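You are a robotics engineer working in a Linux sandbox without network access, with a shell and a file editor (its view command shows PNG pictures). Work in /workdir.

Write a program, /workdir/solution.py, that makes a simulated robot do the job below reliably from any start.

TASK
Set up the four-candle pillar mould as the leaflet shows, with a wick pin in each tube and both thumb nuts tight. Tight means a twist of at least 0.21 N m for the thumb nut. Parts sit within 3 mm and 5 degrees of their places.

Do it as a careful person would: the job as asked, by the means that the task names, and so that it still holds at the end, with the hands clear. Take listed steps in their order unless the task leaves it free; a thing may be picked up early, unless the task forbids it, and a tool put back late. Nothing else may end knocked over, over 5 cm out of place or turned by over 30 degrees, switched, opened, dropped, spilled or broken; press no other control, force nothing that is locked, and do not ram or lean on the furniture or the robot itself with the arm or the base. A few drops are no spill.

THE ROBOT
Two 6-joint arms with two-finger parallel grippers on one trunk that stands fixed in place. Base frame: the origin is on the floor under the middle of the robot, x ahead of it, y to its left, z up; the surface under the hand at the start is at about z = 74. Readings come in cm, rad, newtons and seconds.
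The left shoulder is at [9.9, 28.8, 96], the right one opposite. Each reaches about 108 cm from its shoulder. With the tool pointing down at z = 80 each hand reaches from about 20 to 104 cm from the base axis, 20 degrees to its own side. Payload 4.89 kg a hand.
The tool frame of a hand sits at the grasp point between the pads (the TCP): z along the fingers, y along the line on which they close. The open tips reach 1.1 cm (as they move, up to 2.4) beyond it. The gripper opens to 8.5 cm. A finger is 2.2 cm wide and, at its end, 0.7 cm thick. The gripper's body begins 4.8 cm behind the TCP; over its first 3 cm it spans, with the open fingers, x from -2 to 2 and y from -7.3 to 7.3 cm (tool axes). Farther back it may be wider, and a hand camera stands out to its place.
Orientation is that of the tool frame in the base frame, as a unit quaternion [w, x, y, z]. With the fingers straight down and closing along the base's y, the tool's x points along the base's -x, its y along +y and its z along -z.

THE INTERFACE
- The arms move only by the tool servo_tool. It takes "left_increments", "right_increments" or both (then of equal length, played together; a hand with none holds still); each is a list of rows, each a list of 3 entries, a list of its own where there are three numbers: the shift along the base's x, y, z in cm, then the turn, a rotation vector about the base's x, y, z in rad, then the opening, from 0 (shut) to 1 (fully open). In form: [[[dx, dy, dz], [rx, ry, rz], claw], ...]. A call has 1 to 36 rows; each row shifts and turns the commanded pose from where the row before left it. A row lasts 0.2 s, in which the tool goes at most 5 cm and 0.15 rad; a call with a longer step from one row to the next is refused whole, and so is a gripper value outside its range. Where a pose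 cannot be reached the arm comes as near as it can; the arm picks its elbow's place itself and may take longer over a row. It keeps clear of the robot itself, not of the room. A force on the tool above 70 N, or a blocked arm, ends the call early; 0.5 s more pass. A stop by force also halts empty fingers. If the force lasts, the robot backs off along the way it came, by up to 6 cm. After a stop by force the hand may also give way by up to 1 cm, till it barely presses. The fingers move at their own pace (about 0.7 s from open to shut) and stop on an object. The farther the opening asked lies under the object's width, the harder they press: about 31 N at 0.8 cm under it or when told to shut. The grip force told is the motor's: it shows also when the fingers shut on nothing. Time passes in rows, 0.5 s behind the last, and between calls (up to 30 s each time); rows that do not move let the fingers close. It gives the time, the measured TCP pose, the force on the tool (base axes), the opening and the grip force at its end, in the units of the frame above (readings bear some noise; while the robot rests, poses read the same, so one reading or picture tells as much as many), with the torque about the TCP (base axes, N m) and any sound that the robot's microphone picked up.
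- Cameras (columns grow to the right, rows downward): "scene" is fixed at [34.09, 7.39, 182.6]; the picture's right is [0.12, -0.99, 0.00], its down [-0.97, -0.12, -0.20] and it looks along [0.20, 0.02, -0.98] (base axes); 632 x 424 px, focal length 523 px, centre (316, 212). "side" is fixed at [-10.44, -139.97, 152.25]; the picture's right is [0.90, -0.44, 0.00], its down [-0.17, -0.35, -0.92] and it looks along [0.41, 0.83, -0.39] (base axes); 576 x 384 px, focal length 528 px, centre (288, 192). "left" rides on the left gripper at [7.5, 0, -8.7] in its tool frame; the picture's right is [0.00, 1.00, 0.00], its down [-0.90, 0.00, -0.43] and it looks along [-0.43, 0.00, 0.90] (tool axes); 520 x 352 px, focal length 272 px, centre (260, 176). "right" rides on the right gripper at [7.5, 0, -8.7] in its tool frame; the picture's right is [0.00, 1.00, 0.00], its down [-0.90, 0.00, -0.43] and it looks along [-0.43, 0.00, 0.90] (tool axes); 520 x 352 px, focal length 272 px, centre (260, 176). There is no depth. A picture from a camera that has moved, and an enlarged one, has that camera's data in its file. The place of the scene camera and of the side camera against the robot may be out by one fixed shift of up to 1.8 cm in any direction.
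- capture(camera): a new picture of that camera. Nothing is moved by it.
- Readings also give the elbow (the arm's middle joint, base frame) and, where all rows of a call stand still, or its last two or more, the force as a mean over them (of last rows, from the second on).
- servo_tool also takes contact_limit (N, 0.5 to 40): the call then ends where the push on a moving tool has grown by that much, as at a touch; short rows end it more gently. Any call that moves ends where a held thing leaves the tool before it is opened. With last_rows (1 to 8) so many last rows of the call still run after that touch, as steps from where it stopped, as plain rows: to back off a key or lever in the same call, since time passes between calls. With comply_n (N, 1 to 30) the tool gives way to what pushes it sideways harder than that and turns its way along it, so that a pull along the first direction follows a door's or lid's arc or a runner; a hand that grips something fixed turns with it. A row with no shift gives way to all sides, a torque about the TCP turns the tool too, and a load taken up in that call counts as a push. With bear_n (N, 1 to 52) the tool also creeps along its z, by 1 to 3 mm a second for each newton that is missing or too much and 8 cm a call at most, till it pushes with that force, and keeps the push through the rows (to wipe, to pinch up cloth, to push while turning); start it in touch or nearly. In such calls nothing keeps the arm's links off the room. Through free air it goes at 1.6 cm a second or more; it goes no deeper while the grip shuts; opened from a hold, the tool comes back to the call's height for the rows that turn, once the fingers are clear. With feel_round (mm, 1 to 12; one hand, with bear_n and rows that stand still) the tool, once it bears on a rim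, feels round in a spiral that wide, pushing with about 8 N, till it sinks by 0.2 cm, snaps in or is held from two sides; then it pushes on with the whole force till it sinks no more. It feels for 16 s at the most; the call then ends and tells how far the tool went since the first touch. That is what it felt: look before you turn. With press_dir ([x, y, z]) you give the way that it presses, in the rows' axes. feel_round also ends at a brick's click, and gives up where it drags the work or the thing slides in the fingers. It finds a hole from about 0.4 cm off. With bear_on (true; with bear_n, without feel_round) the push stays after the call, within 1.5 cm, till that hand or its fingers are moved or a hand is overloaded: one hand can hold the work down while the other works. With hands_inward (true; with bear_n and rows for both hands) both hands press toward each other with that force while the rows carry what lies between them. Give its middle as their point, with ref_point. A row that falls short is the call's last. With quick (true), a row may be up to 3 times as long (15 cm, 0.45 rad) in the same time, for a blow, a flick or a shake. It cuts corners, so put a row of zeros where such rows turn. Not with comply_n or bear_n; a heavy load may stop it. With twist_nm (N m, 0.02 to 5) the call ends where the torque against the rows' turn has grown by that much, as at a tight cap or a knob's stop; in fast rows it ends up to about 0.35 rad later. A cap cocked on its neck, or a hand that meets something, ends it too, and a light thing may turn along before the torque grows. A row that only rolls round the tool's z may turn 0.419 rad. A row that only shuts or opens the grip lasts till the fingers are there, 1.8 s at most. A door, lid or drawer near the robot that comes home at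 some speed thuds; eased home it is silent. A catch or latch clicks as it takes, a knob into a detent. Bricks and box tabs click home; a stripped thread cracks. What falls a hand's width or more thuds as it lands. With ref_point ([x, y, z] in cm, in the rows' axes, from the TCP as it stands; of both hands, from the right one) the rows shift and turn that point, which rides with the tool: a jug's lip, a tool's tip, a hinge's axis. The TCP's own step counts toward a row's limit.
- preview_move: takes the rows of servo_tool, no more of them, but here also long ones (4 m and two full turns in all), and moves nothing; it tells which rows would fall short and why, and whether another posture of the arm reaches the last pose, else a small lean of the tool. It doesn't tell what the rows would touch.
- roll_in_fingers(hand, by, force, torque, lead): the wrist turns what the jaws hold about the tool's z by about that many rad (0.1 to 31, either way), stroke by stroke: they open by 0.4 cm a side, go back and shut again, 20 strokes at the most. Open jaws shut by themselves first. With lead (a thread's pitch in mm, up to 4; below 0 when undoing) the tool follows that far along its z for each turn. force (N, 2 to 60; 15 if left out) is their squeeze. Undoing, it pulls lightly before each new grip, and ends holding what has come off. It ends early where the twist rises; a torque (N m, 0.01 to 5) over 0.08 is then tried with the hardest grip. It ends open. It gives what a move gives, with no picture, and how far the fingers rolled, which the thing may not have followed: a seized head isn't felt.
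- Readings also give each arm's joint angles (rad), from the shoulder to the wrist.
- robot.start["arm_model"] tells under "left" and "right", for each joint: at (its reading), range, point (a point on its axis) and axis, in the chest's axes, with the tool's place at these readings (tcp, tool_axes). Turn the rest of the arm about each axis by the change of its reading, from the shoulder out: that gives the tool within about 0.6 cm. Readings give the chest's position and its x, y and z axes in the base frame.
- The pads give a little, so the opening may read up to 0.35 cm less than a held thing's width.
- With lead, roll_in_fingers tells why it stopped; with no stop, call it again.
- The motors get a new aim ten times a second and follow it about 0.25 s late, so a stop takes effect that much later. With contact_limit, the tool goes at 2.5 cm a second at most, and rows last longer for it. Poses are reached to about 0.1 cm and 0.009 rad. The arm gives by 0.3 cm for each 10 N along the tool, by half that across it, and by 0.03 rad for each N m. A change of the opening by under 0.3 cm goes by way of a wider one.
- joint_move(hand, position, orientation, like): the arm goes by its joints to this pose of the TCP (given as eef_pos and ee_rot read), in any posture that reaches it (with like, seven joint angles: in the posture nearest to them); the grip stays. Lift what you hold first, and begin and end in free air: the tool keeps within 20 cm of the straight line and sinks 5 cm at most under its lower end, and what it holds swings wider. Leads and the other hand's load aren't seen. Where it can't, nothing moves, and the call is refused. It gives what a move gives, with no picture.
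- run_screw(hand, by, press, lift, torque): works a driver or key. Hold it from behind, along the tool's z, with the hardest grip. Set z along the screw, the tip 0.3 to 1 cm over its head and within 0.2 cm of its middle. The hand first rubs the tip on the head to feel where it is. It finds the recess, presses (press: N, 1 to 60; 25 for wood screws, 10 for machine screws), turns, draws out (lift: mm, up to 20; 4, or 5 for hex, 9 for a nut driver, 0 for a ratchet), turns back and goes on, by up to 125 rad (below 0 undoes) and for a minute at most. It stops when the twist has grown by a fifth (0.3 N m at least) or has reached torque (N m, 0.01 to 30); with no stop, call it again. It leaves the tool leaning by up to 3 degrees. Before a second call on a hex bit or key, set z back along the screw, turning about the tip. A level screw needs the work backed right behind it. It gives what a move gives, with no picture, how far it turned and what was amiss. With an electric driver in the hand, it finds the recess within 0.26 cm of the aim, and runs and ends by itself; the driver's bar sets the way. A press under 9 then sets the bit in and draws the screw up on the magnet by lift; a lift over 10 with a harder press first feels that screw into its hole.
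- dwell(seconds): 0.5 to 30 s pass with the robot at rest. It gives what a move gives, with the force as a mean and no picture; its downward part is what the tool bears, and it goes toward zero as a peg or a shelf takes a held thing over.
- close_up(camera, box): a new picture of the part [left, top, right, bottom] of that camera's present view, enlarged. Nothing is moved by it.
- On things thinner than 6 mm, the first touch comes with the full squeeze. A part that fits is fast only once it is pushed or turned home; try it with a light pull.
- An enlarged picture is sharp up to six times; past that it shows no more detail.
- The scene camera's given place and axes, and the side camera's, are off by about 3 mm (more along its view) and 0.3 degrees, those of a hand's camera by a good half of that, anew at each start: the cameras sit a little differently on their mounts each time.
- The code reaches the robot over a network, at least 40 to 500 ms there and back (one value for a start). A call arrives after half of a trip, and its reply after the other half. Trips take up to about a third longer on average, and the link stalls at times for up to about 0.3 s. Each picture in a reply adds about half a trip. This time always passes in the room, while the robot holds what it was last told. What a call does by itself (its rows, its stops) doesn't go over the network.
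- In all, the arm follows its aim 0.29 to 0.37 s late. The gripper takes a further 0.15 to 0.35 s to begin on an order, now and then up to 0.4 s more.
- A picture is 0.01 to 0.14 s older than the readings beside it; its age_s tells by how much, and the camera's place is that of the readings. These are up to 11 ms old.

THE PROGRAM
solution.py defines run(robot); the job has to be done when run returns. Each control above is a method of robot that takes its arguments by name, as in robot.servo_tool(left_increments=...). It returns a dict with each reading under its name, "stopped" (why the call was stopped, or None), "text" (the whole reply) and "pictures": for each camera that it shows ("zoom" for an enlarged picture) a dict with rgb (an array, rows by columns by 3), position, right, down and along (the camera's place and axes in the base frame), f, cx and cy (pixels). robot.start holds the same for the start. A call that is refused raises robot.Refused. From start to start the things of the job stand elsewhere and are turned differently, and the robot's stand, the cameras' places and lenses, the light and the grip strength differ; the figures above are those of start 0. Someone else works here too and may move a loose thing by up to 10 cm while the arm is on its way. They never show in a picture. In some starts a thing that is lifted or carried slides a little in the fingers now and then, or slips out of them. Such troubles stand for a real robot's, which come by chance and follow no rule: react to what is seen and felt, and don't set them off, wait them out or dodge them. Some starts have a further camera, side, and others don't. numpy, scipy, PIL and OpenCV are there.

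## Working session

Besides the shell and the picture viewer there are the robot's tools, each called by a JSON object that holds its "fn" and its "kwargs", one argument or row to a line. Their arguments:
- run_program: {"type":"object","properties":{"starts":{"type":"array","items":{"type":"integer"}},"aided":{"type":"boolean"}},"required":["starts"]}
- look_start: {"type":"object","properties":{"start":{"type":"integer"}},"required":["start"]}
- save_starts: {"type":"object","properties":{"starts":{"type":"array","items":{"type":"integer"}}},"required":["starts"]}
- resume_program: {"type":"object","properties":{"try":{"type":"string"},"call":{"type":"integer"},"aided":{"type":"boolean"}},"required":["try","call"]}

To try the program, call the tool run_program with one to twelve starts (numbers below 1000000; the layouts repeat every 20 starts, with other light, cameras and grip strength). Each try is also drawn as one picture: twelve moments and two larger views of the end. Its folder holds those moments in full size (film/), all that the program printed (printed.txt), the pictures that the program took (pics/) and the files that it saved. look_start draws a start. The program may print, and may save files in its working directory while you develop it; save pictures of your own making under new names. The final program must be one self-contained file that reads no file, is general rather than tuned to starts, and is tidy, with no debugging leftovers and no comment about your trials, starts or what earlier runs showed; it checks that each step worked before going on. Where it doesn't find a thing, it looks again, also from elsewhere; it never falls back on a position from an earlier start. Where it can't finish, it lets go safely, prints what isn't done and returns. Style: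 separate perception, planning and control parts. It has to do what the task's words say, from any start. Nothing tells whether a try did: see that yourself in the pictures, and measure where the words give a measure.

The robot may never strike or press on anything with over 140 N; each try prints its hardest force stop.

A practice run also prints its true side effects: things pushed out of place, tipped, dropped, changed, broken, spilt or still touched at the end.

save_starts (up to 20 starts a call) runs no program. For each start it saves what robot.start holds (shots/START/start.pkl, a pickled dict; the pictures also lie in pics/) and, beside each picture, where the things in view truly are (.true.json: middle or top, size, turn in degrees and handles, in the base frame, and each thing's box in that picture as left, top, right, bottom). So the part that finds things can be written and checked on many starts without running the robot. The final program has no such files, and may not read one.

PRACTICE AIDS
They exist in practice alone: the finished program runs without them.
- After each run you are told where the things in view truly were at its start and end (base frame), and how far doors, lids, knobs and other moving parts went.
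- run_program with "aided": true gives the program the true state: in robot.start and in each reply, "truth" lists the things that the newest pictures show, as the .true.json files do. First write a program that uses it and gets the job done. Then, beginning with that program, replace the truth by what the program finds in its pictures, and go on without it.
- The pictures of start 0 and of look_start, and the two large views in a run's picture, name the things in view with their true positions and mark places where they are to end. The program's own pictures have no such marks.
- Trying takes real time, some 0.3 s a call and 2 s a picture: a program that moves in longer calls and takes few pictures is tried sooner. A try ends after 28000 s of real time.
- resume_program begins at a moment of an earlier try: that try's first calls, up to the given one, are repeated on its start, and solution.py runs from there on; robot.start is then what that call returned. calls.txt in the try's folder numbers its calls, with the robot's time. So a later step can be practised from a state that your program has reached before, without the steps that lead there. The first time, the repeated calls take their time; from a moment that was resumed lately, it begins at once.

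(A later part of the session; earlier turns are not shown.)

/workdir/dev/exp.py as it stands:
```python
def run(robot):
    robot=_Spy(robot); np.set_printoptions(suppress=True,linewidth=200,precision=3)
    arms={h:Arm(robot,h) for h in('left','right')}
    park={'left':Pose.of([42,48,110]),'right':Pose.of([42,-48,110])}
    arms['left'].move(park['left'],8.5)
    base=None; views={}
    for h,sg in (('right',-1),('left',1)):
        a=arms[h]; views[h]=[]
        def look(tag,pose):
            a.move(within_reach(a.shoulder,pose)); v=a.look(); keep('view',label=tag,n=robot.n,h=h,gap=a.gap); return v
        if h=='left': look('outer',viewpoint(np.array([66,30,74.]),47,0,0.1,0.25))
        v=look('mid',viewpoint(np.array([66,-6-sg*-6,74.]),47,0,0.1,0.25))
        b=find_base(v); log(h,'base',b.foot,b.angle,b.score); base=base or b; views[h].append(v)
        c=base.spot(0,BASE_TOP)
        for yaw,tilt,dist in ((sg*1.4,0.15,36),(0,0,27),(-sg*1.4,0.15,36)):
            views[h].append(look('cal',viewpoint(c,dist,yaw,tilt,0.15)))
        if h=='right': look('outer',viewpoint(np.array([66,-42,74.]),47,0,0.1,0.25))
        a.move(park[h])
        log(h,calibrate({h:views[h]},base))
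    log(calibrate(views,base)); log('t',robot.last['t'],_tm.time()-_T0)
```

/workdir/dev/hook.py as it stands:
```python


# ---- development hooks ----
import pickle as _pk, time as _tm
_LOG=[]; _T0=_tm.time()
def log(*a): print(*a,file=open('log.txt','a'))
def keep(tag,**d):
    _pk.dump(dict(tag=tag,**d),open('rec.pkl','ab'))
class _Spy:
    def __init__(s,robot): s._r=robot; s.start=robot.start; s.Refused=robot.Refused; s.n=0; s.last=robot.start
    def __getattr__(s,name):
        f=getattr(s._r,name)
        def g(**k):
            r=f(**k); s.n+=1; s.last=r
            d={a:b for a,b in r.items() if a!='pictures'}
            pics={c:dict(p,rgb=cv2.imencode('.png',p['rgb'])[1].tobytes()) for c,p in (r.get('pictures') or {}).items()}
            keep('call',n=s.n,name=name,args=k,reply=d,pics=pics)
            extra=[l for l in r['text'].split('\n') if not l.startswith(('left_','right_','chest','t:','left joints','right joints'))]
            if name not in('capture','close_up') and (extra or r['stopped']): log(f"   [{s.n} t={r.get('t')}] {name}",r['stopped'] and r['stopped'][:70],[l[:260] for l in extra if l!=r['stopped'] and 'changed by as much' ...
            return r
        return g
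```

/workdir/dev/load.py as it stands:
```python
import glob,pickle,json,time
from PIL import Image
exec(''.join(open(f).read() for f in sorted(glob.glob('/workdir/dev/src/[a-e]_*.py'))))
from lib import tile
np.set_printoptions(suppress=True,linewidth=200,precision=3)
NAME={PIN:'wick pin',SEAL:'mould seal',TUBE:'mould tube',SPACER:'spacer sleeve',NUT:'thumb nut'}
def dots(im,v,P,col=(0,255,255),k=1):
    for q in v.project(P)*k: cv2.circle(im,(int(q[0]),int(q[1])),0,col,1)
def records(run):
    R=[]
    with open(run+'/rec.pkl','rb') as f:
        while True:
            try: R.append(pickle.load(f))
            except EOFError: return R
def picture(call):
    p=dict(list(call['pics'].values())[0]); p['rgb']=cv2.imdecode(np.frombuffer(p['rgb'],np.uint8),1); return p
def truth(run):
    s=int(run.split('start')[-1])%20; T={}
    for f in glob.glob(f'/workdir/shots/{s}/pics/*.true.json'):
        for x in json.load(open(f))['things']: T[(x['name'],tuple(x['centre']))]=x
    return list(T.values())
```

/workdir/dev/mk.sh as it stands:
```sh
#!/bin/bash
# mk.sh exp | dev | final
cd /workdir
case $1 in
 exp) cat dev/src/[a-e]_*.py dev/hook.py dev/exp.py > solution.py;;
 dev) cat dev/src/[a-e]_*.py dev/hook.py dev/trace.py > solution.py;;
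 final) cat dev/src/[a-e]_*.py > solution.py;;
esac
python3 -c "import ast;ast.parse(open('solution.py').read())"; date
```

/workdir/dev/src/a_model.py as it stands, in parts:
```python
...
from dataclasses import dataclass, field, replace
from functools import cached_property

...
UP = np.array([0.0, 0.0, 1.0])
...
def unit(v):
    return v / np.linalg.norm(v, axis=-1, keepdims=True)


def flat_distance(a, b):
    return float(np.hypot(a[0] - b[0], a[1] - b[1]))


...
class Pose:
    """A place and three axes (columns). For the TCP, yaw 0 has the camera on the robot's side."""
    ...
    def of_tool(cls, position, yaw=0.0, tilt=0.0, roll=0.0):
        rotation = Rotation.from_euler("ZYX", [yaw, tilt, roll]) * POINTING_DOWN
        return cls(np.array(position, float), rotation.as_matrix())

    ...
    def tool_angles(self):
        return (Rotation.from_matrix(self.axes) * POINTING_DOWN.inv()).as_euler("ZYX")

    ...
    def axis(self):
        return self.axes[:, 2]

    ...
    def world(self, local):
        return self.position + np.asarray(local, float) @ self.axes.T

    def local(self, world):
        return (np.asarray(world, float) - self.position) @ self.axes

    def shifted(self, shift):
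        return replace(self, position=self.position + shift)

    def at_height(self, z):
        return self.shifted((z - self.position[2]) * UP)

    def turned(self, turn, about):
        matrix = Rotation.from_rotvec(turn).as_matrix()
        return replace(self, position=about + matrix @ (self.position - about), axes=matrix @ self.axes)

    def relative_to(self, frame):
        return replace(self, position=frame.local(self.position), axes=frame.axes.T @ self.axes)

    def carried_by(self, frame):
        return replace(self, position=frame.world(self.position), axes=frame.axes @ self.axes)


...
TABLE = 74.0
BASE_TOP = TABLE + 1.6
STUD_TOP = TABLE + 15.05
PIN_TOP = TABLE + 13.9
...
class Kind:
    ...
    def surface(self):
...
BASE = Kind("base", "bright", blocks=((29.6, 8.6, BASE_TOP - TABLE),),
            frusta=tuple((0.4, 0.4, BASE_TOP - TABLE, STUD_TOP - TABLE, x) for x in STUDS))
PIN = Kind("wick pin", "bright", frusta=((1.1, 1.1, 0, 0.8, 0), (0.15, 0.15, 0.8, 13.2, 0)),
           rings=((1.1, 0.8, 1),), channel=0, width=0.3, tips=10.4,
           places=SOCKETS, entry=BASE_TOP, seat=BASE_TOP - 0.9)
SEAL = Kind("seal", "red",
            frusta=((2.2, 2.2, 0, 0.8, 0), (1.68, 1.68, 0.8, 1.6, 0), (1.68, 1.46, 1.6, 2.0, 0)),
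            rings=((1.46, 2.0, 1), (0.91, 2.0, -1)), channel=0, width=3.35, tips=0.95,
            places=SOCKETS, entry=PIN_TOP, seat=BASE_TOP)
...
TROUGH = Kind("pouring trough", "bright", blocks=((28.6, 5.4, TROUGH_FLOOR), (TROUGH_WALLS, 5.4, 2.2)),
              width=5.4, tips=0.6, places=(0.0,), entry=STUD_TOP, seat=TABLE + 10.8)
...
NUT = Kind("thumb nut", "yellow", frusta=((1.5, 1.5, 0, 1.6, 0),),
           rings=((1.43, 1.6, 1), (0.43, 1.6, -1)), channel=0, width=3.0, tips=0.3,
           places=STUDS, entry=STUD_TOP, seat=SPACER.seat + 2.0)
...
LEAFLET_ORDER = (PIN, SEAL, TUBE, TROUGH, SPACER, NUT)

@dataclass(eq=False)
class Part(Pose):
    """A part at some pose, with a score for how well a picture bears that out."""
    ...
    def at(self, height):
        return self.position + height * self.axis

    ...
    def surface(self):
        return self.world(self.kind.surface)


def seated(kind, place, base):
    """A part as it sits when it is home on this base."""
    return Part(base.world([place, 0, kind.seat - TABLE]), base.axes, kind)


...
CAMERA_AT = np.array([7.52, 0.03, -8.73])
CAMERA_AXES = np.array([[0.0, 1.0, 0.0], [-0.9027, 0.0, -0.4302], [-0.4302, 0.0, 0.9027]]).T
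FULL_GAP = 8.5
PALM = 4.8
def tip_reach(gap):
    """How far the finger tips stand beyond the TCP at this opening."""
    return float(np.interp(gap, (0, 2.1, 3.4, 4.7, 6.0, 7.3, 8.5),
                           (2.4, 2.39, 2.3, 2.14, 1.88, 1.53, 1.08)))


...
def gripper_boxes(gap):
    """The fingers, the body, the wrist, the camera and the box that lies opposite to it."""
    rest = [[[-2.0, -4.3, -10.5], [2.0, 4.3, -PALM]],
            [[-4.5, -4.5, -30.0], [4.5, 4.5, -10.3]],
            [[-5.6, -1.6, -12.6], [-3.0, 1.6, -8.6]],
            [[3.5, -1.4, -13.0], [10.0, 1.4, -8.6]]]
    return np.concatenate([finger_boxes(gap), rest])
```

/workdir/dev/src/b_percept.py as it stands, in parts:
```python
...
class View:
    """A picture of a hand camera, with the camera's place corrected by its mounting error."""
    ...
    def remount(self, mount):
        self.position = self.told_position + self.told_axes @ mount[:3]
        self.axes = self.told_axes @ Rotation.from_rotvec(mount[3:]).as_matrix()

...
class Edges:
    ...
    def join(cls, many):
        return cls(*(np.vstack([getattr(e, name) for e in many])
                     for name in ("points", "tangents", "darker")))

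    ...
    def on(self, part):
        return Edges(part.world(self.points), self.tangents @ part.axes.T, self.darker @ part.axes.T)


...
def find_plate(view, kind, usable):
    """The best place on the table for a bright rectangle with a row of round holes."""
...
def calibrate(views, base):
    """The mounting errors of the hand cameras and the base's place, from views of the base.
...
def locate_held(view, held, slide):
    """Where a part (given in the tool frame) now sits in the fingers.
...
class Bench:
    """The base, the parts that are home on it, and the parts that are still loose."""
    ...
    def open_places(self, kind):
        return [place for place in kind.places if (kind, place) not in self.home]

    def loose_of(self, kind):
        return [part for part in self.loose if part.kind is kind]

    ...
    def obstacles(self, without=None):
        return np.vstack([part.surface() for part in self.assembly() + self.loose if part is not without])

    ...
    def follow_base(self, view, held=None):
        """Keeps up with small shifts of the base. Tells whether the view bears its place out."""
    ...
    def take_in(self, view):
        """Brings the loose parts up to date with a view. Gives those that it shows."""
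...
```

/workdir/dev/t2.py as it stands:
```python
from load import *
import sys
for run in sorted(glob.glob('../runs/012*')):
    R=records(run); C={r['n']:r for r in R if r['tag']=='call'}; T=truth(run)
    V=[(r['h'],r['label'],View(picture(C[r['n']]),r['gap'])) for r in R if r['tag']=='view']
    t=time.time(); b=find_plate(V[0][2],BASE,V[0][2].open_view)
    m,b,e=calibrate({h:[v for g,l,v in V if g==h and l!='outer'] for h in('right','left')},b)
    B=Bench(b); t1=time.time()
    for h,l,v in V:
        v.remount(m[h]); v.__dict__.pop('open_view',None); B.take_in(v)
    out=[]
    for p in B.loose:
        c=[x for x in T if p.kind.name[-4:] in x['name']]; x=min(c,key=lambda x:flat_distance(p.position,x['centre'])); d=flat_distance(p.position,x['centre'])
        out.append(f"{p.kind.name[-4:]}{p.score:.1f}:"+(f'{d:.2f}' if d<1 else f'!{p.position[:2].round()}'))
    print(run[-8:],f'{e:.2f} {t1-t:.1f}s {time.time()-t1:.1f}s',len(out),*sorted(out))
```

```bash
cd /workdir/dev; cat > src/c_plan.py <<'E'


# =============================================================================================
# Planning
# =============================================================================================

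SAFE_LEVEL = STUD_TOP + 1.9
ARM_LENGTH, ARM_OFFSET, WRIST_LENGTH, TOOL_LENGTH = 83.7, 13.4, 10.0, 24.2


def spare_reach(shoulder, pose):
    """By how much the arm falls short of being stretched out at this pose."""
    wrist = pose.position - TOOL_LENGTH * pose.axis - shoulder
    out = np.sqrt(max(wrist[:2] @ wrist[:2] - ARM_OFFSET ** 2, 0))
    lean = np.arctan2(pose.axis[:2] @ unit(wrist[:2]), -pose.axis[2])
    return ARM_LENGTH - np.hypot(out - WRIST_LENGTH * np.cos(lean),
                                 wrist[2] - WRIST_LENGTH * np.sin(lean))


def within_reach(shoulder, pose, spare=1.5):
    """The pose, drawn toward the shoulder as far as the arm needs."""
    for _ in range(3):
        lack = max(spare - spare_reach(shoulder, pose), 0)
        pose = pose.shifted(lack * unit((shoulder - pose.position) * [1, 1, 0]))
    return pose


def viewpoint(target, distance, yaw=0.0, tilt=0.0, off_axis=0.15):
    """The pose from which the camera has the target in the part of its view above the fingers."""
    pose = Pose.of_tool(np.zeros(3), yaw, tilt)
    sight = CAMERA_AXES @ [0, -np.sin(off_axis), np.cos(off_axis)]
    return pose.shifted(target - pose.world(CAMERA_AT + distance * sight))


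def aloft(pose, held=None):
    """The pose straight above or below, at which the hand and its load pass over everything."""
    lowest = pose.position[2] - tip_reach(0) - 0.3
    if held:
        lowest = min(lowest, held.carried_by(pose).surface()[:, 2].min())
    return pose.shifted((SAFE_LEVEL - lowest) * UP)


def path_rows(start, goal, opening, stride):
    """Rows along a straight line, starting and ending gently."""
    shift, turn = goal.position - start.position, goal.tool_angles - start.tool_angles
    steps = max(np.linalg.norm(shift) / stride, np.abs(turn).sum() / 0.14)
    ease = [0.3, 0.7] if steps > 1.5 else [0.5] if steps > 0.4 else []
    weights = ease + [1.0] * int(np.ceil(max(steps - 2 * sum(ease), 0 if ease else 1))) + ease[::-1]
    shares = np.r_[0, np.cumsum(weights)] / sum(weights)
    poses = [Pose.of_tool(start.position + s * shift, *(start.tool_angles + s * turn)) for s in shares]
    return [[(b.position - a.position).tolist(),
             Rotation.from_matrix(b.axes @ a.axes.T).as_rotvec().tolist(), opening]
            for a, b in zip(poses, poses[1:])]


def clearance(pose, gap, obstacles):
    """The least distance from the obstacles to the gripper on its way in to this pose."""
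    near = pose.local(obstacles[np.linalg.norm(obstacles[:, :2] - pose.position[:2], axis=1) < 22])
    boxes = gripper_boxes(gap)
    boxes[:, 0, 2] = -40
    outside = np.maximum(boxes[:, None, 0] - near, near - boxes[:, None, 1])
    distance = np.linalg.norm(np.maximum(outside, 0), axis=2) + np.minimum(outside.max(axis=2), 0)
    return float(distance.min(initial=10))


def wrapped(angle):
    return (angle + np.pi) % (2 * np.pi) - np.pi


def yaws_along(heading):
    """The yaws within the wrist's range at which the jaws close across this direction."""
    return [yaw for yaw in (wrapped(heading), wrapped(heading + np.pi)) if abs(yaw) < 2.1]


@dataclass
class Grasp:
    pose: Pose
    gap: float
    room: float


def plan_grasp(part, obstacles):
    """The way to take a standing part from above that leaves the most room round the gripper."""
    kind = part.kind
    centre = part.at(kind.tips + tip_reach(kind.width))
    yaws = yaws_along(part.heading) if kind is TROUGH else np.radians(np.arange(-105, 106, 15))
    grasps = [Grasp(pose, kind.width + margin, clearance(pose, kind.width + margin, obstacles))
              for pose in (Pose.of_tool(centre, yaw) for yaw in yaws) for margin in (1.8, 0.9)]
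    return max(grasps, key=lambda g: min(g.room, 1.2) + 0.4 * g.gap - 0.1 * abs(g.pose.tool_angles[0]))


def plan_setting(held, target, yaw):
    """The pose of the TCP, near this yaw, that brings a held part onto its target."""
    pose = Pose.of_tool(np.zeros(3), yaw)
    pose = pose.turned(rotation_between(held.carried_by(pose).axis, UP), pose.position)
    if held.kind is TROUGH:
        error = wrapped(2 * (target.heading - held.carried_by(pose).heading)) / 2
        pose = pose.turned(error * UP, pose.position)
    return pose.shifted(target.position - held.carried_by(pose).position)


def rotation_between(a, b):
    normal = np.cross(a, b)
    return normal / max(np.linalg.norm(normal), 1e-9) * np.arccos(np.clip(a @ b, -1, 1))


def setting_yaw(held, target, base, present_yaw):
    """The jaws close across the base, clear of the studs, with the camera toward the nearer end.

    A pin is so thin that the camera can stay on the robot's side, where it sees the whole base.
    """
    if held.kind is PIN:
        return min(yaws_along(base.heading + np.pi / 2), key=abs)
    if held.kind is TROUGH:
        return min(yaws_along(base.heading), key=lambda yaw: abs(yaw - present_yaw))
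    outward = target.position - base.position
    return max(yaws_along(base.heading), key=lambda yaw: Pose.of_tool(UP, yaw).axes[:, 0] @ outward)


def choose_move(bench, kind, shoulders, active):
    """Which hand takes which part to which place: the place that is hardest to serve comes first.

    Gives the spare reach of that move too; below zero, no hand reaches both part and place.
    """
    grasps = {part: plan_grasp(part, bench.obstacles(without=part)) for part in bench.loose_of(kind)}

    def best_for(place):
        target = seated(kind, place, bench.base)
        moves = []
        for part, grasp in grasps.items():
            held = part.relative_to(grasp.pose)
            above = aloft(plan_setting(held, target, grasp.pose.tool_angles[0]), held)
            for side, shoulder in shoulders.items():
                spare = min(spare_reach(shoulder, grasp.pose), spare_reach(shoulder, above), 8) - 0.7
                merit = spare + 3 * min(grasp.room, 1) + 2 * part.score + (side == active) - 20 * (spare < 0)
                moves.append((merit, spare, side, part, place))
        return max(moves, key=lambda move: move[0])[1:]

    return min(map(best_for, bench.open_places(kind)), key=lambda move: move[0])
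E
cat > src/d_control.py <<'E'


# =============================================================================================
# Control
# =============================================================================================

STILL = [0.0, 0.0, 0.0]
TOUCH = 4.0
THREAD_PITCH_MM = 1.25
TIGHT = 0.3


class Setback(Exception):
    """A step didn't work; it can be begun again."""


class Impasse(Exception):
    """The job can't go on."""


class Arm:
    """One arm with its gripper and camera."""

    def __init__(self, robot, side):
        self.robot, self.side = robot, side
        self.reading = robot.start
        self.opening = min(self.gap / FULL_GAP, 1.0)
        self.mount = np.zeros(6)
        self.held = None
        self.shoulder = np.add(robot.start["chest position"], robot.start["arm_model"][side]["point"][0])

    @property
    def pose(self):
        w, x, y, z = self.reading[f"{self.side}_ee_rot"]
        return Pose(np.array(self.reading[f"{self.side}_eef_pos"], float),
                    Rotation.from_quat([x, y, z, w]).as_matrix())

    @property
    def gap(self):
        return float(self.reading[f"{self.side}_finger_gap"])

    @property
    def load(self):
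        """The held part where it now is."""
        return self.held.carried_by(self.pose)

    def grips(self, kind):
        return max(kind.width - 0.5, 0.12) < self.gap < kind.width + 0.4

    def play(self, rows, **options):
        """Runs the rows and comes to rest. Tells whether something stopped them."""
        rows = rows + [[STILL, STILL, self.opening]] * 2
        for first in range(0, len(rows), 36):
            self.reading = self.robot.servo_tool(
                **{f"{self.side}_increments": rows[first:first + 36]}, **options)
            if self.reading["stopped"]:
                break
        stopped = bool(self.reading["stopped"])
        if self.held and stopped and not options:
            self.reading = self.robot.dwell(seconds=0.6)
        if self.held and not self.grips(self.held.kind):
            raise Setback(f"the {self.held.kind.name} slipped out of the fingers")
        return stopped

    def move(self, goal, gap=None, stride=4.5, **options):
        if gap is not None:
            self.opening = min(gap / FULL_GAP, 1.0)
        return self.play(path_rows(self.pose, goal, self.opening, stride), **options)

    def travel(self, goal, gap=None):
        """Rises above everything, if it isn't there yet, and goes to a pose up there."""
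        above = aloft(self.pose, self.held)
        if above.position[2] > self.pose.position[2] + 0.6:
            self.move(within_reach(self.shoulder, above, 0.7), stride=3.0)
        if self.move(within_reach(self.shoulder, goal, 0.7), gap):
            raise Setback("the arm was stopped on its way")

    def feel_to(self, goal, stride=0.45, force=TOUCH):
        """Goes slowly, ready to stop at a touch. Tells whether it touched."""
        return self.move(goal, stride=stride, contact_limit=force)

    def settle(self, goal, tolerance):
        """Closes in on a pose nearby by small corrections."""
        for _ in range(5):
            pose = self.pose
            error = goal.position - pose.position
            turn = Rotation.from_matrix(goal.axes @ pose.axes.T).as_rotvec()
            reference = self.held.position if self.held else np.zeros(3)
            miss = goal.world(reference) - pose.world(reference)
            if np.hypot(*miss[:2]) < tolerance and abs(error[2]) < 0.15 and np.linalg.norm(turn) < 0.006:
                return
            gain = 1.0 if np.linalg.norm(error) > 0.4 else 0.7
            self.feel_to(pose.turned(gain * turn, pose.position).shifted(gain * error))

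    def set_jaws(self, gap):
        self.opening = min(gap / FULL_GAP, 1.0)
        self.reading = self.robot.servo_tool(**{f"{self.side}_increments": [[STILL, STILL, self.opening]]})

    def release(self):
        width, self.held = self.held.kind.width, None
        self.set_jaws(width + 1.3)

    def look(self):
        picture = self.robot.capture(camera=self.side)["pictures"][self.side]
        return View(picture, self.gap, self.mount)
E
cat > src/e_job.py <<'E'


class Job:
    """The steps of the leaflet, each of them checked."""

    def __init__(self, robot):
        self.robot = robot
        self.arms = {side: Arm(robot, side) for side in ("right", "left")}
        self.arm = self.arms["right"]
        self.bench = None

    # ---- taking turns and looking round -----------------------------------------------------

    def park(self, arm):
        outward = 1 if arm.side == "left" else -1
        y = np.clip(self.bench.base.position[1] + 44 * outward, -50, 45)
        arm.travel(Pose.of_tool([40, y, 112]), FULL_GAP)

    def use(self, side):
        if self.arm.side != side:
            self.park(self.arm)
            self.arm = self.arms[side]

    def look_from(self, pose):
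        self.arm.travel(within_reach(self.arm.shoulder, pose, 3.0), FULL_GAP)
        return self.arm.look()

    def first_look(self):
        """Finds the base with the right hand's camera."""
        views = (self.look_from(viewpoint(np.array([x, y, TABLE]), 47, 0, 0.1, 0.25))
                 for x, y in ((66, -10), (76, -25), (58, -20), (76, -5)))
        start = View(self.robot.start["pictures"]["right"], self.arm.gap)
        for view in chain([start], views):
            base = find_plate(view, BASE, view.open_view)
            if base.score > 0.6:
                return base
        raise Impasse("the base is nowhere to be seen")

    def survey(self):
        """Both cameras look at the base from several sides, to learn their mounts, and at the parts."""
        self.bench = bench = Bench(self.first_look())
        self.park(self.arms["left"])
        of_base, of_table = {}, {}
        for side, outward in (("right", -1), ("left", 1)):
            self.use(side)
            centre = bench.base.at(BASE_TOP - TABLE)
            of_table[side] = [self.look_from(viewpoint(centre + [0, 34 * outward, 0], 47, 0, 0.1, 0.25))]
            of_base[side] = [self.look_from(viewpoint(centre + [0, 5 * outward, 0], 46, 0, 0.1, 0.2))]
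            of_base[side] += [self.look_from(viewpoint(centre, distance, yaw * outward, tilt))
                              for yaw, tilt, distance in ((1.4, 0.15, 36), (0, 0, 28), (-1.4, 0.15, 36))]
        mounts, bench.base, _ = calibrate(of_base, bench.base)
        for side, mount in mounts.items():
            self.arms[side].mount = mount
            for view in of_table[side] + of_base[side][:1]:
                view.remount(mount)
                bench.take_in(view)

    def search(self, kind):
        """Looks over the whole table for a part of this kind."""
        centre = self.bench.base.position
        for across in (0, 30, -30, -50) if kind in (PIN, SEAL) else (0, -30, -50, 30):
            self.use("left" if across > 0 or across == 0 and self.arm.side == "left" else "right")
            for ahead in (-10, 12):
                self.bench.take_in(self.look_from(viewpoint(centre + [ahead, across, 0], 40, 0, 0.1)))
                if self.bench.loose_of(kind):
                    return
        raise Impasse(f"no {kind.name} is to be found")

    def find_base_again(self):
        """Looks at the base from above, and seeks it anew if it isn't where it was."""
        arm, bench = self.arm, self.bench
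        for distance, yaw in ((40, 0), (48, 0.8), (48, -0.8)):
            pose = viewpoint(bench.base.position, distance, yaw, 0, 0.22)
            arm.travel(within_reach(arm.shoulder, pose.at_height(
                max(pose.position[2], aloft(pose, arm.held).position[2])), 3.0))
            view = arm.look()
            if bench.follow_base(view, arm.held):
                return
            before, bench.base = bench.base, find_plate(view, BASE, view.open_view)
            if abs(wrapped(bench.base.heading - before.heading)) > np.pi / 2:
                bench.base = bench.base.turned(np.pi * UP, bench.base.position)
            if bench.follow_base(view, arm.held):
                return
            bench.base = before
        raise Impasse("the base is nowhere to be seen")

    # ---- taking a part ----------------------------------------------------------------------

    def pick(self, part):
        arm, bench, kind = self.arm, self.bench, part.kind
        grasp = plan_grasp(part, bench.obstacles(without=part))
        arm.travel(aloft(grasp.pose), FULL_GAP)
        seen = [p for p in bench.take_in(arm.look())
                if p.kind is kind and flat_distance(p.middle, part.middle) < 2.2]
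        if not seen:
            bench.loose = [p for p in bench.loose if p is not part]
            raise Setback(f"the {kind.name} isn't where it was")
        part = seen[0]
        grasp = plan_grasp(part, bench.obstacles(without=part))
        arm.travel(aloft(grasp.pose), grasp.gap)
        if arm.feel_to(grasp.pose.shifted(0.1 * UP)):
            raise Setback(f"the fingers met something on their way to the {kind.name}")
        arm.settle(grasp.pose, 0.15)
        arm.set_jaws(0)
        if not arm.grips(kind):
            arm.set_jaws(grasp.gap)
            raise Setback(f"the fingers missed the {kind.name}")
        held = part.relative_to(arm.pose)
        arm.held = held.shifted([0, -held.position[1], 0])
        bench.loose.remove(part)

    # ---- putting a part home ----------------------------------------------------------------

    def check_hold(self, view, slide):
        held = locate_held(view, self.arm.held, slide)
        if held.score > 0.3:
            self.arm.held = held

    def insert(self, place):
        """Lowers the held part onto its place, starting over where it catches."""
        arm, bench, kind = self.arm, self.bench, self.arm.held.kind
        yaw = setting_yaw(arm.held, seated(kind, place, bench.base), bench.base, arm.pose.tool_angles[0])

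        def pose_at(z):
            return plan_setting(arm.held, seated(kind, place, bench.base).at_height(z), yaw)

        slide = 0.05
        for nudge in [(0, 0)] * 2 + [(1, 0), (-1, 0), (0, 1), (0, -1)]:
            if kind is PIN:
                above = aloft(pose_at(kind.entry), arm.held)
                arm.travel(above.shifted(15 * above.axes[:, 0]))
                self.check_hold(arm.look(), slide)
            if arm.load.position[2] > SAFE_LEVEL - 1 or kind is PIN:
                arm.travel(aloft(pose_at(kind.entry), arm.held))
                self.check_hold(arm.look(), slide) if kind is not PIN else None
            if arm.feel_to(pose_at(kind.entry + 0.7)):
                raise Setback(f"the {kind.name} met something on its way down")
            view = arm.look()
            bench.follow_base(view, arm.held)
            if kind is not PIN:
                self.check_hold(view, slide)
            offset = 0.1 * np.r_[nudge, 0]
            arm.settle(pose_at(kind.entry + 0.6).shifted(offset), 0.2 if kind is SEAL else 0.06)
            end = pose_at(kind.seat - 0.3).shifted(offset)
            end = end.at_height(max(end.position[2], PIN_TOP - PALM + 0.7))
            if kind is NUT:
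                arm.feel_to(end, 0.12)
                return
            touched = arm.feel_to(pose_at(kind.entry - 0.7).shifted(offset), 0.15)
            if not touched and kind.entry - kind.seat > 1.5:
                touched = arm.feel_to(end.shifted(1.0 * UP), 0.3)
            if not touched:
                touched = arm.feel_to(end, 0.15)
            if not touched or arm.load.position[2] < kind.seat + 0.3:
                return
            if arm.load.position[2] < kind.entry - 0.45:
                arm.feel_to(arm.pose.at_height(end.position[2]), 0.12, 12)
                if arm.load.position[2] < kind.seat + 0.3:
                    return
            arm.move(arm.pose.shifted((kind.entry + 0.7 - arm.load.position[2]) * UP), stride=0.6)
        raise Setback(f"the {kind.name} won't go home")

    def tighten(self, place):
        arm = self.arm
        arm.held = None
        for _ in range(5):
            arm.reading = self.robot.roll_in_fingers(hand=arm.side, by=31, torque=TIGHT, lead=THREAD_PITCH_MM)
            arm.opening = arm.gap / FULL_GAP
            if "twist" in arm.reading["text"]:
                break

    def inspect(self, kind, place):
        part = seated(kind, place, self.bench.base)
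        view = self.look_from(aloft(Pose.of_tool(part.position)))
        self.bench.home.add((kind, place))
        if not self.bench.follow_base(view):
            self.find_base_again()
        self.bench.take_in(view)

    def fit_one(self, kind):
        if not self.bench.loose_of(kind):
            self.search(kind)
        shoulders = {side: arm.shoulder for side, arm in self.arms.items()}
        spare, side, part, place = choose_move(self.bench, kind, shoulders, self.arm.side)
        self.use(side)
        self.pick(part)
        self.insert(place)
        if kind is NUT:
            self.tighten(place)
        else:
            self.arm.release()
        self.inspect(kind, place)

    def regroup(self):
        """After a setback: frees the hand and looks at the place where it happened."""
        arm = self.arm
        if arm.held and arm.grips(arm.held.kind):
            raise Impasse("stuck with a part in the hand")
        arm.held = None
        where = arm.pose.position
        self.bench.take_in(self.look_from(viewpoint(np.r_[where[:2], TABLE], 36, 0, 0.1)))

    def work(self):
        self.survey()
        setbacks = 0
        for kind in LEAFLET_ORDER:
            while self.bench.open_places(kind):
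                try:
                    self.fit_one(kind)
                except Setback as setback:
                    print(f"Trying again: {setback}.")
                    setbacks += 1
                    if setbacks > 12:
                        raise Impasse("too many steps went wrong") from setback
                    self.regroup()
        self.park(self.arm)


def run(robot):
    job = Job(robot)
    try:
        job.work()
    except Impasse as impasse:
        print(f"Not done: {impasse}.")
E
sed -i 's/^from functools import cached_property/from functools import cached_property\nfrom itertools import chain/' src/a_model.py
python3 t2.py
```

```text
2_start0 0.11 1.8s 6.5s 14  nut1.0:![ 57. -15.]  pin0.9:0.09  pin0.9:0.12  pin1.0:0.17 eeve0.4:0.16 eeve0.6:0.14 ough1.0:0.13 seal0.7:0.14 seal0.7:0.15 seal0.9:0.06 seal1.0:0.06 tube0.6:0.16 tube0.9:0.13 tube1.0:0.16
_start11 0.11 1.5s 4.8s 17  nut0.9:![ 64. -46.]  nut1.0:0.02  pin0.9:0.12  pin0.9:0.15  pin1.0:0.12  pin1.0:0.17 eeve0.5:0.11 eeve0.8:0.12 ough1.0:0.08 seal0.8:0.09 seal0.8:0.10 seal0.9:0.07 seal0.9:0.21 tube0.8:0.15 tube0.9:0.20 tube1.0:0.10 tube1.0:0.18
_start13 0.12 1.4s 4.7s 17  nut1.0:![ 52. -45.]  nut1.0:0.05  pin0.8:0.18  pin1.0:0.07  pin1.0:0.09  pin1.0:0.28 eeve0.7:0.06 eeve0.7:0.13 ough1.0:0.01 seal0.8:0.04 seal0.8:0.10 seal0.9:0.07 seal0.9:0.08 tube0.8:0.05 tube0.9:0.05 tube1.0:0.03 tube1.0:0.05
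_start16 0.11 1.4s 4.6s 16  nut1.0:![52. -5.]  pin0.8:0.30  pin0.9:0.10  pin1.0:0.17  pin1.0:0.23 eeve0.6:0.04 eeve0.6:0.07 ough0.9:0.04 seal0.8:0.06 seal0.8:0.14 seal0.9:0.06 seal1.0:0.08 tube0.9:0.05 tube0.9:0.14 tube1.0:0.11 tube1.0:0.15
2_start2 0.11 1.6s 4.7s 17  nut1.0:![ 59. -29.]  nut1.0:0.12  pin1.0:0.09  pin1.0:0.18  pin1.0:0.26  pin1.0:0.26 eeve0.6:0.05 eeve0.7:0.02 ough0.9:0.07 seal0.7:0.10 seal0.8:0.06 seal0.9:0.05 seal0.9:0.07 tube0.9:0.12 tube0.9:0.13 tube0.9:0.15 tube1.0:0.05
2_start8 0.12 1.3s 3.7s 17  nut1.0:![ 56. -63.]  nut1.0:0.07  pin0.9:0.04  pin0.9:0.07  pin1.0:0.02  pin1.0:0.05 eeve0.6:0.17 eeve0.6:0.23 ough1.0:0.07 seal0.8:0.10 seal0.9:0.02 seal1.0:0.05 seal1.0:0.07 tube0.5:0.11 tube0.7:0.05 tube0.9:0.11 tube1.0:0.03
```

```bash
cd /workdir/dev; python3 - <<'E'
s=open('src/e_job.py').read()
s=s.replace("viewpoint(centre + [0, 34 * outward, 0], 47, 0, 0.1, 0.25)","viewpoint(centre + [-8, 33 * outward, 0], 47, 0, 0.1, 0.25)")
s=s.replace("viewpoint(centre + [0, 5 * outward, 0], 46, 0, 0.1, 0.2)","viewpoint(centre + [-2, 5 * outward, 0], 46, 0, 0.1, 0.2)")
s=s.replace("of_table[side] + of_base[side][:1]:","of_table[side] + of_base[side][:2]:")
open('src/e_job.py','w').write(s)
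E
cat > trace.py <<'E'
import sys as _sys, traceback as _tb
_S={}
def _f(a,n=2): return '['+' '.join(f'{x:.{n}f}' for x in np.ravel(a))+']'
def _dump(p): return p and (p.kind.name,p.position,p.axes,p.score)
def _wrap(cls,name):
    def deco(g):
        f=getattr(cls,name); setattr(cls,name,lambda self,*a,**k:g(f,self,*a,**k))
    return deco
def _now(): return f"[{_S['r'].n} t={_S['r'].last.get('t')}]"
@_wrap(Arm,'look')
def _(f,s):
    v=f(s); j=_S['job']; b=j.bench
    fr=_sys._getframe(2); label=fr.f_code.co_name
    if label=='look_from': label=fr.f_back.f_code.co_name
    keep('view',label=label,n=_S['r'].n,h=s.side,gap=s.gap,mount=s.mount,held=_dump(s.held),base=b and _dump(b.base),home=b and [(k.name,p) for k,p in b.home],loose=b and [_dump(p) for p in b.loose])
    return v
@_wrap(Arm,'feel_to')
def _(f,s,goal,*a,**k):
    r=f(s,goal,*a,**k)
    if r: log('     touch',_now(),'tcp',_f(s.pose.position),'goal z %.2f'%goal.position[2],'foot',s.held and _f(_S['job'].bench.base.local(s.load.position)+[0,0,74]),'F',s.reading[s.side+'_ft_force'],a)
    return r
@_wrap(Job,'pick')
def _(f,s,part):
    log(_now(),'PICK',part.kind.name,s.arm.side,_f(part.position,1),'%.2f'%part.score); f(s,part)
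    log('     got gap',s.arm.gap,'N',s.arm.reading[s.arm.side+'_grasp_force'],'held',_f(s.arm.held.position),'yaw %.0f'%np.degrees(s.arm.pose.tool_angles[0]))
    if EXTRA: s.arm.look()
@_wrap(Job,'insert')
def _(f,s,place):
    f(s,place); log('     IN',_now(),place,'foot',_f(s.bench.base.local(s.arm.load.position)+[0,0,74]))
_lh=locate_held
def locate_held(view,held,*a,**k):
    r=_lh(view,held,*a,**k); T=[x for x in _S['r'].last.get('truth',[]) if held.kind.name[-4:] in x['name']]
    t=''
    if T:
        x=min(T,key=lambda x:np.linalg.norm(view.tool.world(held.middle)-x['centre'])); t=f" true mid {_f(view.tool.local(x['centre']))} tilt {x.get('tilt')}"
    log('     hold',_now(),'mid',_f(r.middle),'axis',_f(r.axis[:2],3),'%.2f'%r.score,t); return r
@_wrap(Bench,'follow_base')
def _(f,s,view,held=None):
    b=s.base; r=f(s,view,held)
    if not r or flat_distance(b.position,s.base.position)>0.05: log('     base',_now(),r,_f(s.base.position[:2]-b.position[:2]),'%.4f %.2f'%(s.base.heading-b.heading,s.base.score))
    return r
@_wrap(Job,'survey')
def _(f,s):
    f(s); log(_now(),'survey',_f(s.bench.base.position),[len(s.bench.loose_of(k)) for k in LEAFLET_ORDER],[_f(a.mount,3) for a in s.arms.values()])
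def print(*a,_p=print,**k):
    _p(*a,**k)
    if not k: _p('##',_now(),*a,file=open('log.txt','a'))
_init=Job.__init__
def _i(s,robot): _init(s,robot); _S['job']=s
Job.__init__=_i
_run=run
def run(robot):
    _S['r']=_Spy(robot)
    try: _run(_S['r'])
    except BaseException: log(_tb.format_exc()); raise
    finally: log('END',_now(),'real %.0f'%(_tm.time()-_T0))
EXTRA=True
# nut experiment
def _tighten(s,place):
    a=s.arm; h=a.side
    if not any(k is NUT for k,_ in s.bench.home):
        pass
    else:
        a.play([[STILL,[0,0,-0.14],0]]*14,bear_n=4); log('     after bear',_f(a.pose.position),a.reading['text'].split('\n')[-3:])
        t=a.move(a.pose.shifted(0.25*UP),stride=0.06,contact_limit=4); log('     pull',t,_f(a.pose.position),a.reading[h+'_ft_force'])
    a.held=None
    for i in range(4):
        z=a.pose.position[2]
        a.reading=s.robot.roll_in_fingers(hand=h,by=31,torque=TIGHT,lead=THREAD_PITCH_MM); a.opening=a.gap/FULL_GAP
        log('     rolled',_now(),_f(a.pose.position),'dz %.2f'%(a.pose.position[2]-z),'gap',a.gap,_f(a.pose.tool_angles)); a.look()
        if abs(a.pose.position[2]-z)<0.1 and i: break
Job.tighten=_tighten
E
sed -i 's/^def log(\*a): print(\*a,file=open(.log.txt.,.a.))/def log(*a): print(*a,file=open("log.txt","a"))/' hook.py
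sed -i "s/if not l.startswith(('left_','right_','chest','t:','left joints','right joints'))/if not l.startswith(('left_','right_','chest','t:','left joints','right joints','stops so far','truth'))/; s/and (extra or r\['stopped'\]): log/and (any('changed by as much' not in l for l in extra+[r['stopped']] if l)): log/; s/l\[:260\]/l[:400]/" hook.py
./mk.sh dev
cat > fake.py <<'E'
# crude kinematic stand-in: catches coding errors before a real try
from load import *
import os,sys
os.makedirs('/tmp/fake',exist_ok=True)
R=records('../runs/012_start11'); C=[r for r in R if r['tag']=='call' and r['pics']]
start=pickle.load(open('../shots/11/start.pkl','rb')); 
V=[View(picture(c),8.5) for c in C]
b=find_plate(V[0],BASE,V[0].open_view); B=Bench(b)
for v in V[:1]+V[4:7]: B.take_in(v)
S={h:np.array([6,y,96.]) for h,y in(('left',42),('right',-42))}
for k in LEAFLET_ORDER:
    while B.open_places(k):
        t=time.time(); sp,side,p,pl=choose_move(B,k,S,'left'); g=plan_grasp(p,B.obstacles(without=p)); held=p.relative_to(g.pose)
        tg=seated(k,pl,b); y=setting_yaw(held,tg,b,g.pose.tool_angles[0]); ps=plan_setting(held,tg,y)
        sc=locate_held(V[0],held,0.1).score
        print(k.name,round(sp,1),side,p.position,pl,'yaw',np.degrees(g.pose.tool_angles[0]).round(),g.gap,round(g.room,2),np.degrees(ps.tool_angles).round(),ps.position,round(clearance(ps,k.width+1.3,B.obstacles(without=p)),2),aloft(ps,held).position[2].round(1),f'{time.time()-t:.1f}s',B.follow_base(V[0],held))
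        B.loose.remove(p); B.home.add((k,pl))
E
python3 fake.py
```

```text
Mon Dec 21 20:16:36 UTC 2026Traceback (most recent call last):
  File "/workdir/dev/fake.py", line 13, in <module>
    t=time.time(); sp,side,p,pl=choose_move(B,k,S,'left'); g=plan_grasp(p,B.obstacles(without=p)); held=p.relative_to(g.pose)
                                ~~~~~~~~~~~^^^^^^^^^^^^^^
  File "<string>", line 814, in choose_move
TypeError: unhashable type: 'Part'
```

```bash
cd /workdir/dev; python3 - <<'E'
s=open('src/a_model.py').read()
s=s.replace("@dataclass\nclass Pose:","@dataclass(eq=False)\nclass Pose:")
open('src/a_model.py','w').write(s)
E
python3 fake.py; ./mk.sh dev
```

```text
wick pin 6.6 left [62.357  5.615 74.   ] 8.1 yaw 0.0 2.1 2.48 [0. 0. 0.] [72.785 -2.902 87.499] 0.26 103.7 0.7s True
wick pin 7.3 right [65.183 11.906 74.   ] -8.1 yaw 0.0 2.1 4.75 [0. 0. 0.] [ 72.821 -19.102  87.499] 0.26 103.7 0.6s True
wick pin 7.3 right [71.925 10.548 74.   ] -2.7 yaw 0.0 2.1 2.89 [0. 0. 0.] [ 72.809 -13.702  87.499] 1.7 103.7 0.4s True
wick pin 3.7 left [62.877 26.385 74.   ] 2.7 yaw 0.0 2.1 10.0 [0. 0. 0.] [72.797 -8.302 87.499] 1.7 103.7 0.1s True
seal 7.1 left [83.375 15.998 74.   ] 2.7 yaw 0.0 5.15 6.12 [-90.   0.   0.] [72.797 -8.302 78.853] -2.0 94.2 0.5s True
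seal 7.3 right [ 61.297 -18.187  74.   ] -8.1 yaw 0.0 5.15 4.88 [90.  0.  0.] [ 72.821 -19.102  78.853] -2.0 94.2 0.5s True
seal 7.3 right [58.283 15.457 74.   ] -2.7 yaw 0.0 5.15 9.35 [90.  0.  0.] [ 72.809 -13.702  78.853] -2.0 94.2 0.2s True
seal 7.3 left [70.709 21.153 74.   ] 8.1 yaw 0.0 5.15 10.0 [-90.   0.   0.] [72.785 -2.902 78.853] -2.0 94.2 0.1s True
tube 7.3 right [ 69.589 -52.03   74.   ] -8.1 yaw 0.0 5.8 6.37 [90.  0.  0.] [ 72.821 -19.102  85.226] 2.13 99.8 0.5s True
tube 7.3 right [ 80.668 -44.595  74.   ] -2.7 yaw 0.0 5.8 5.47 [90.  0.  0.] [ 72.809 -13.702  85.226] 2.13 99.8 0.5s True
tube 7.3 right [ 85.118 -31.811  74.   ] 2.7 yaw 0.0 5.8 7.02 [-90.   0.   0.] [72.797 -8.302 85.226] 2.13 99.8 0.4s True
tube 7.3 right [ 71.076 -35.571  74.   ] 8.1 yaw 0.0 5.8 4.67 [-90.   0.   0.] [72.785 -2.902 85.226] 2.13 99.8 0.2s True
pouring trough 5.8 right [87.345 -8.347 74.   ] 0.0 yaw -82.0 7.2 4.73 [-90.   0.   0.] [ 72.803 -11.002  87.4  ] 1.74 93.6 0.1s False
spacer sleeve 7.3 right [61.567 -7.666 74.   ] -12.8 yaw 0.0 3.7 2.92 [90.  0.  0.] [ 72.831 -23.802  88.691] 0.68 93.9 0.6s True
spacer sleeve 5.2 right [ 93.099 -25.641  74.   ] 12.8 yaw 0.0 3.7 7.58 [-90.   0.   0.] [72.775  1.798 88.691] 0.68 93.9 0.2s True
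thumb nut 7.3 right [ 61.118 -38.245  74.   ] -12.8 yaw 0.0 4.8 2.87 [90.  0.  0.] [ 72.831 -23.802  90.328] 1.26 93.6 0.2s True
thumb nut 7.3 right [ 64.157 -45.855  74.   ] 12.8 yaw 0.0 4.8 10.0 [-90.   0.   0.] [72.775  1.798 90.328] 1.27 93.6 0.1s True
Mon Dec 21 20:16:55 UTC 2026
```

```bash
cd /workdir/dev; python3 - <<'E'
s=open('src/c_plan.py').read()
s=s.replace('''    A pin is so thin that the camera can stay on the robot's side, where it sees the whole base.
    """
    if held.kind is PIN:
        return min(yaws_along(base.heading + np.pi / 2), key=abs)
''','''    A pin is so thin that the camera can stay toward the robot, where it sees the whole base.
    """
    if held.kind is PIN:
        across = min(yaws_along(base.heading + np.pi / 2), key=abs)
        return across + 0.08 * (target.position - base.position)[1]
''')
open('src/c_plan.py','w').write(s)
E
python3 fake.py | head -4; ./mk.sh dev
```

```text
wick pin 6.6 left [62.357  5.615 74.   ] 8.1 yaw 0.0 2.1 2.48 [37.  0.  0.] [72.785 -2.902 87.499] 0.97 103.7 0.8s True
wick pin 7.3 right [65.183 11.906 74.   ] -8.1 yaw 0.0 2.1 4.75 [-37.   0.   0.] [ 72.821 -19.102  87.499] 0.97 103.7 0.5s True
wick pin 7.3 right [71.925 10.548 74.   ] -2.7 yaw 0.0 2.1 2.89 [-12.   0.   0.] [ 72.809 -13.702  87.499] 1.63 103.7 0.4s True
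wick pin 3.7 left [62.877 26.385 74.   ] 2.7 yaw 0.0 2.1 10.0 [13.  0.  0.] [72.797 -8.302 87.499] 1.63 103.7 0.1s True
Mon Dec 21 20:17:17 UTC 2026
```

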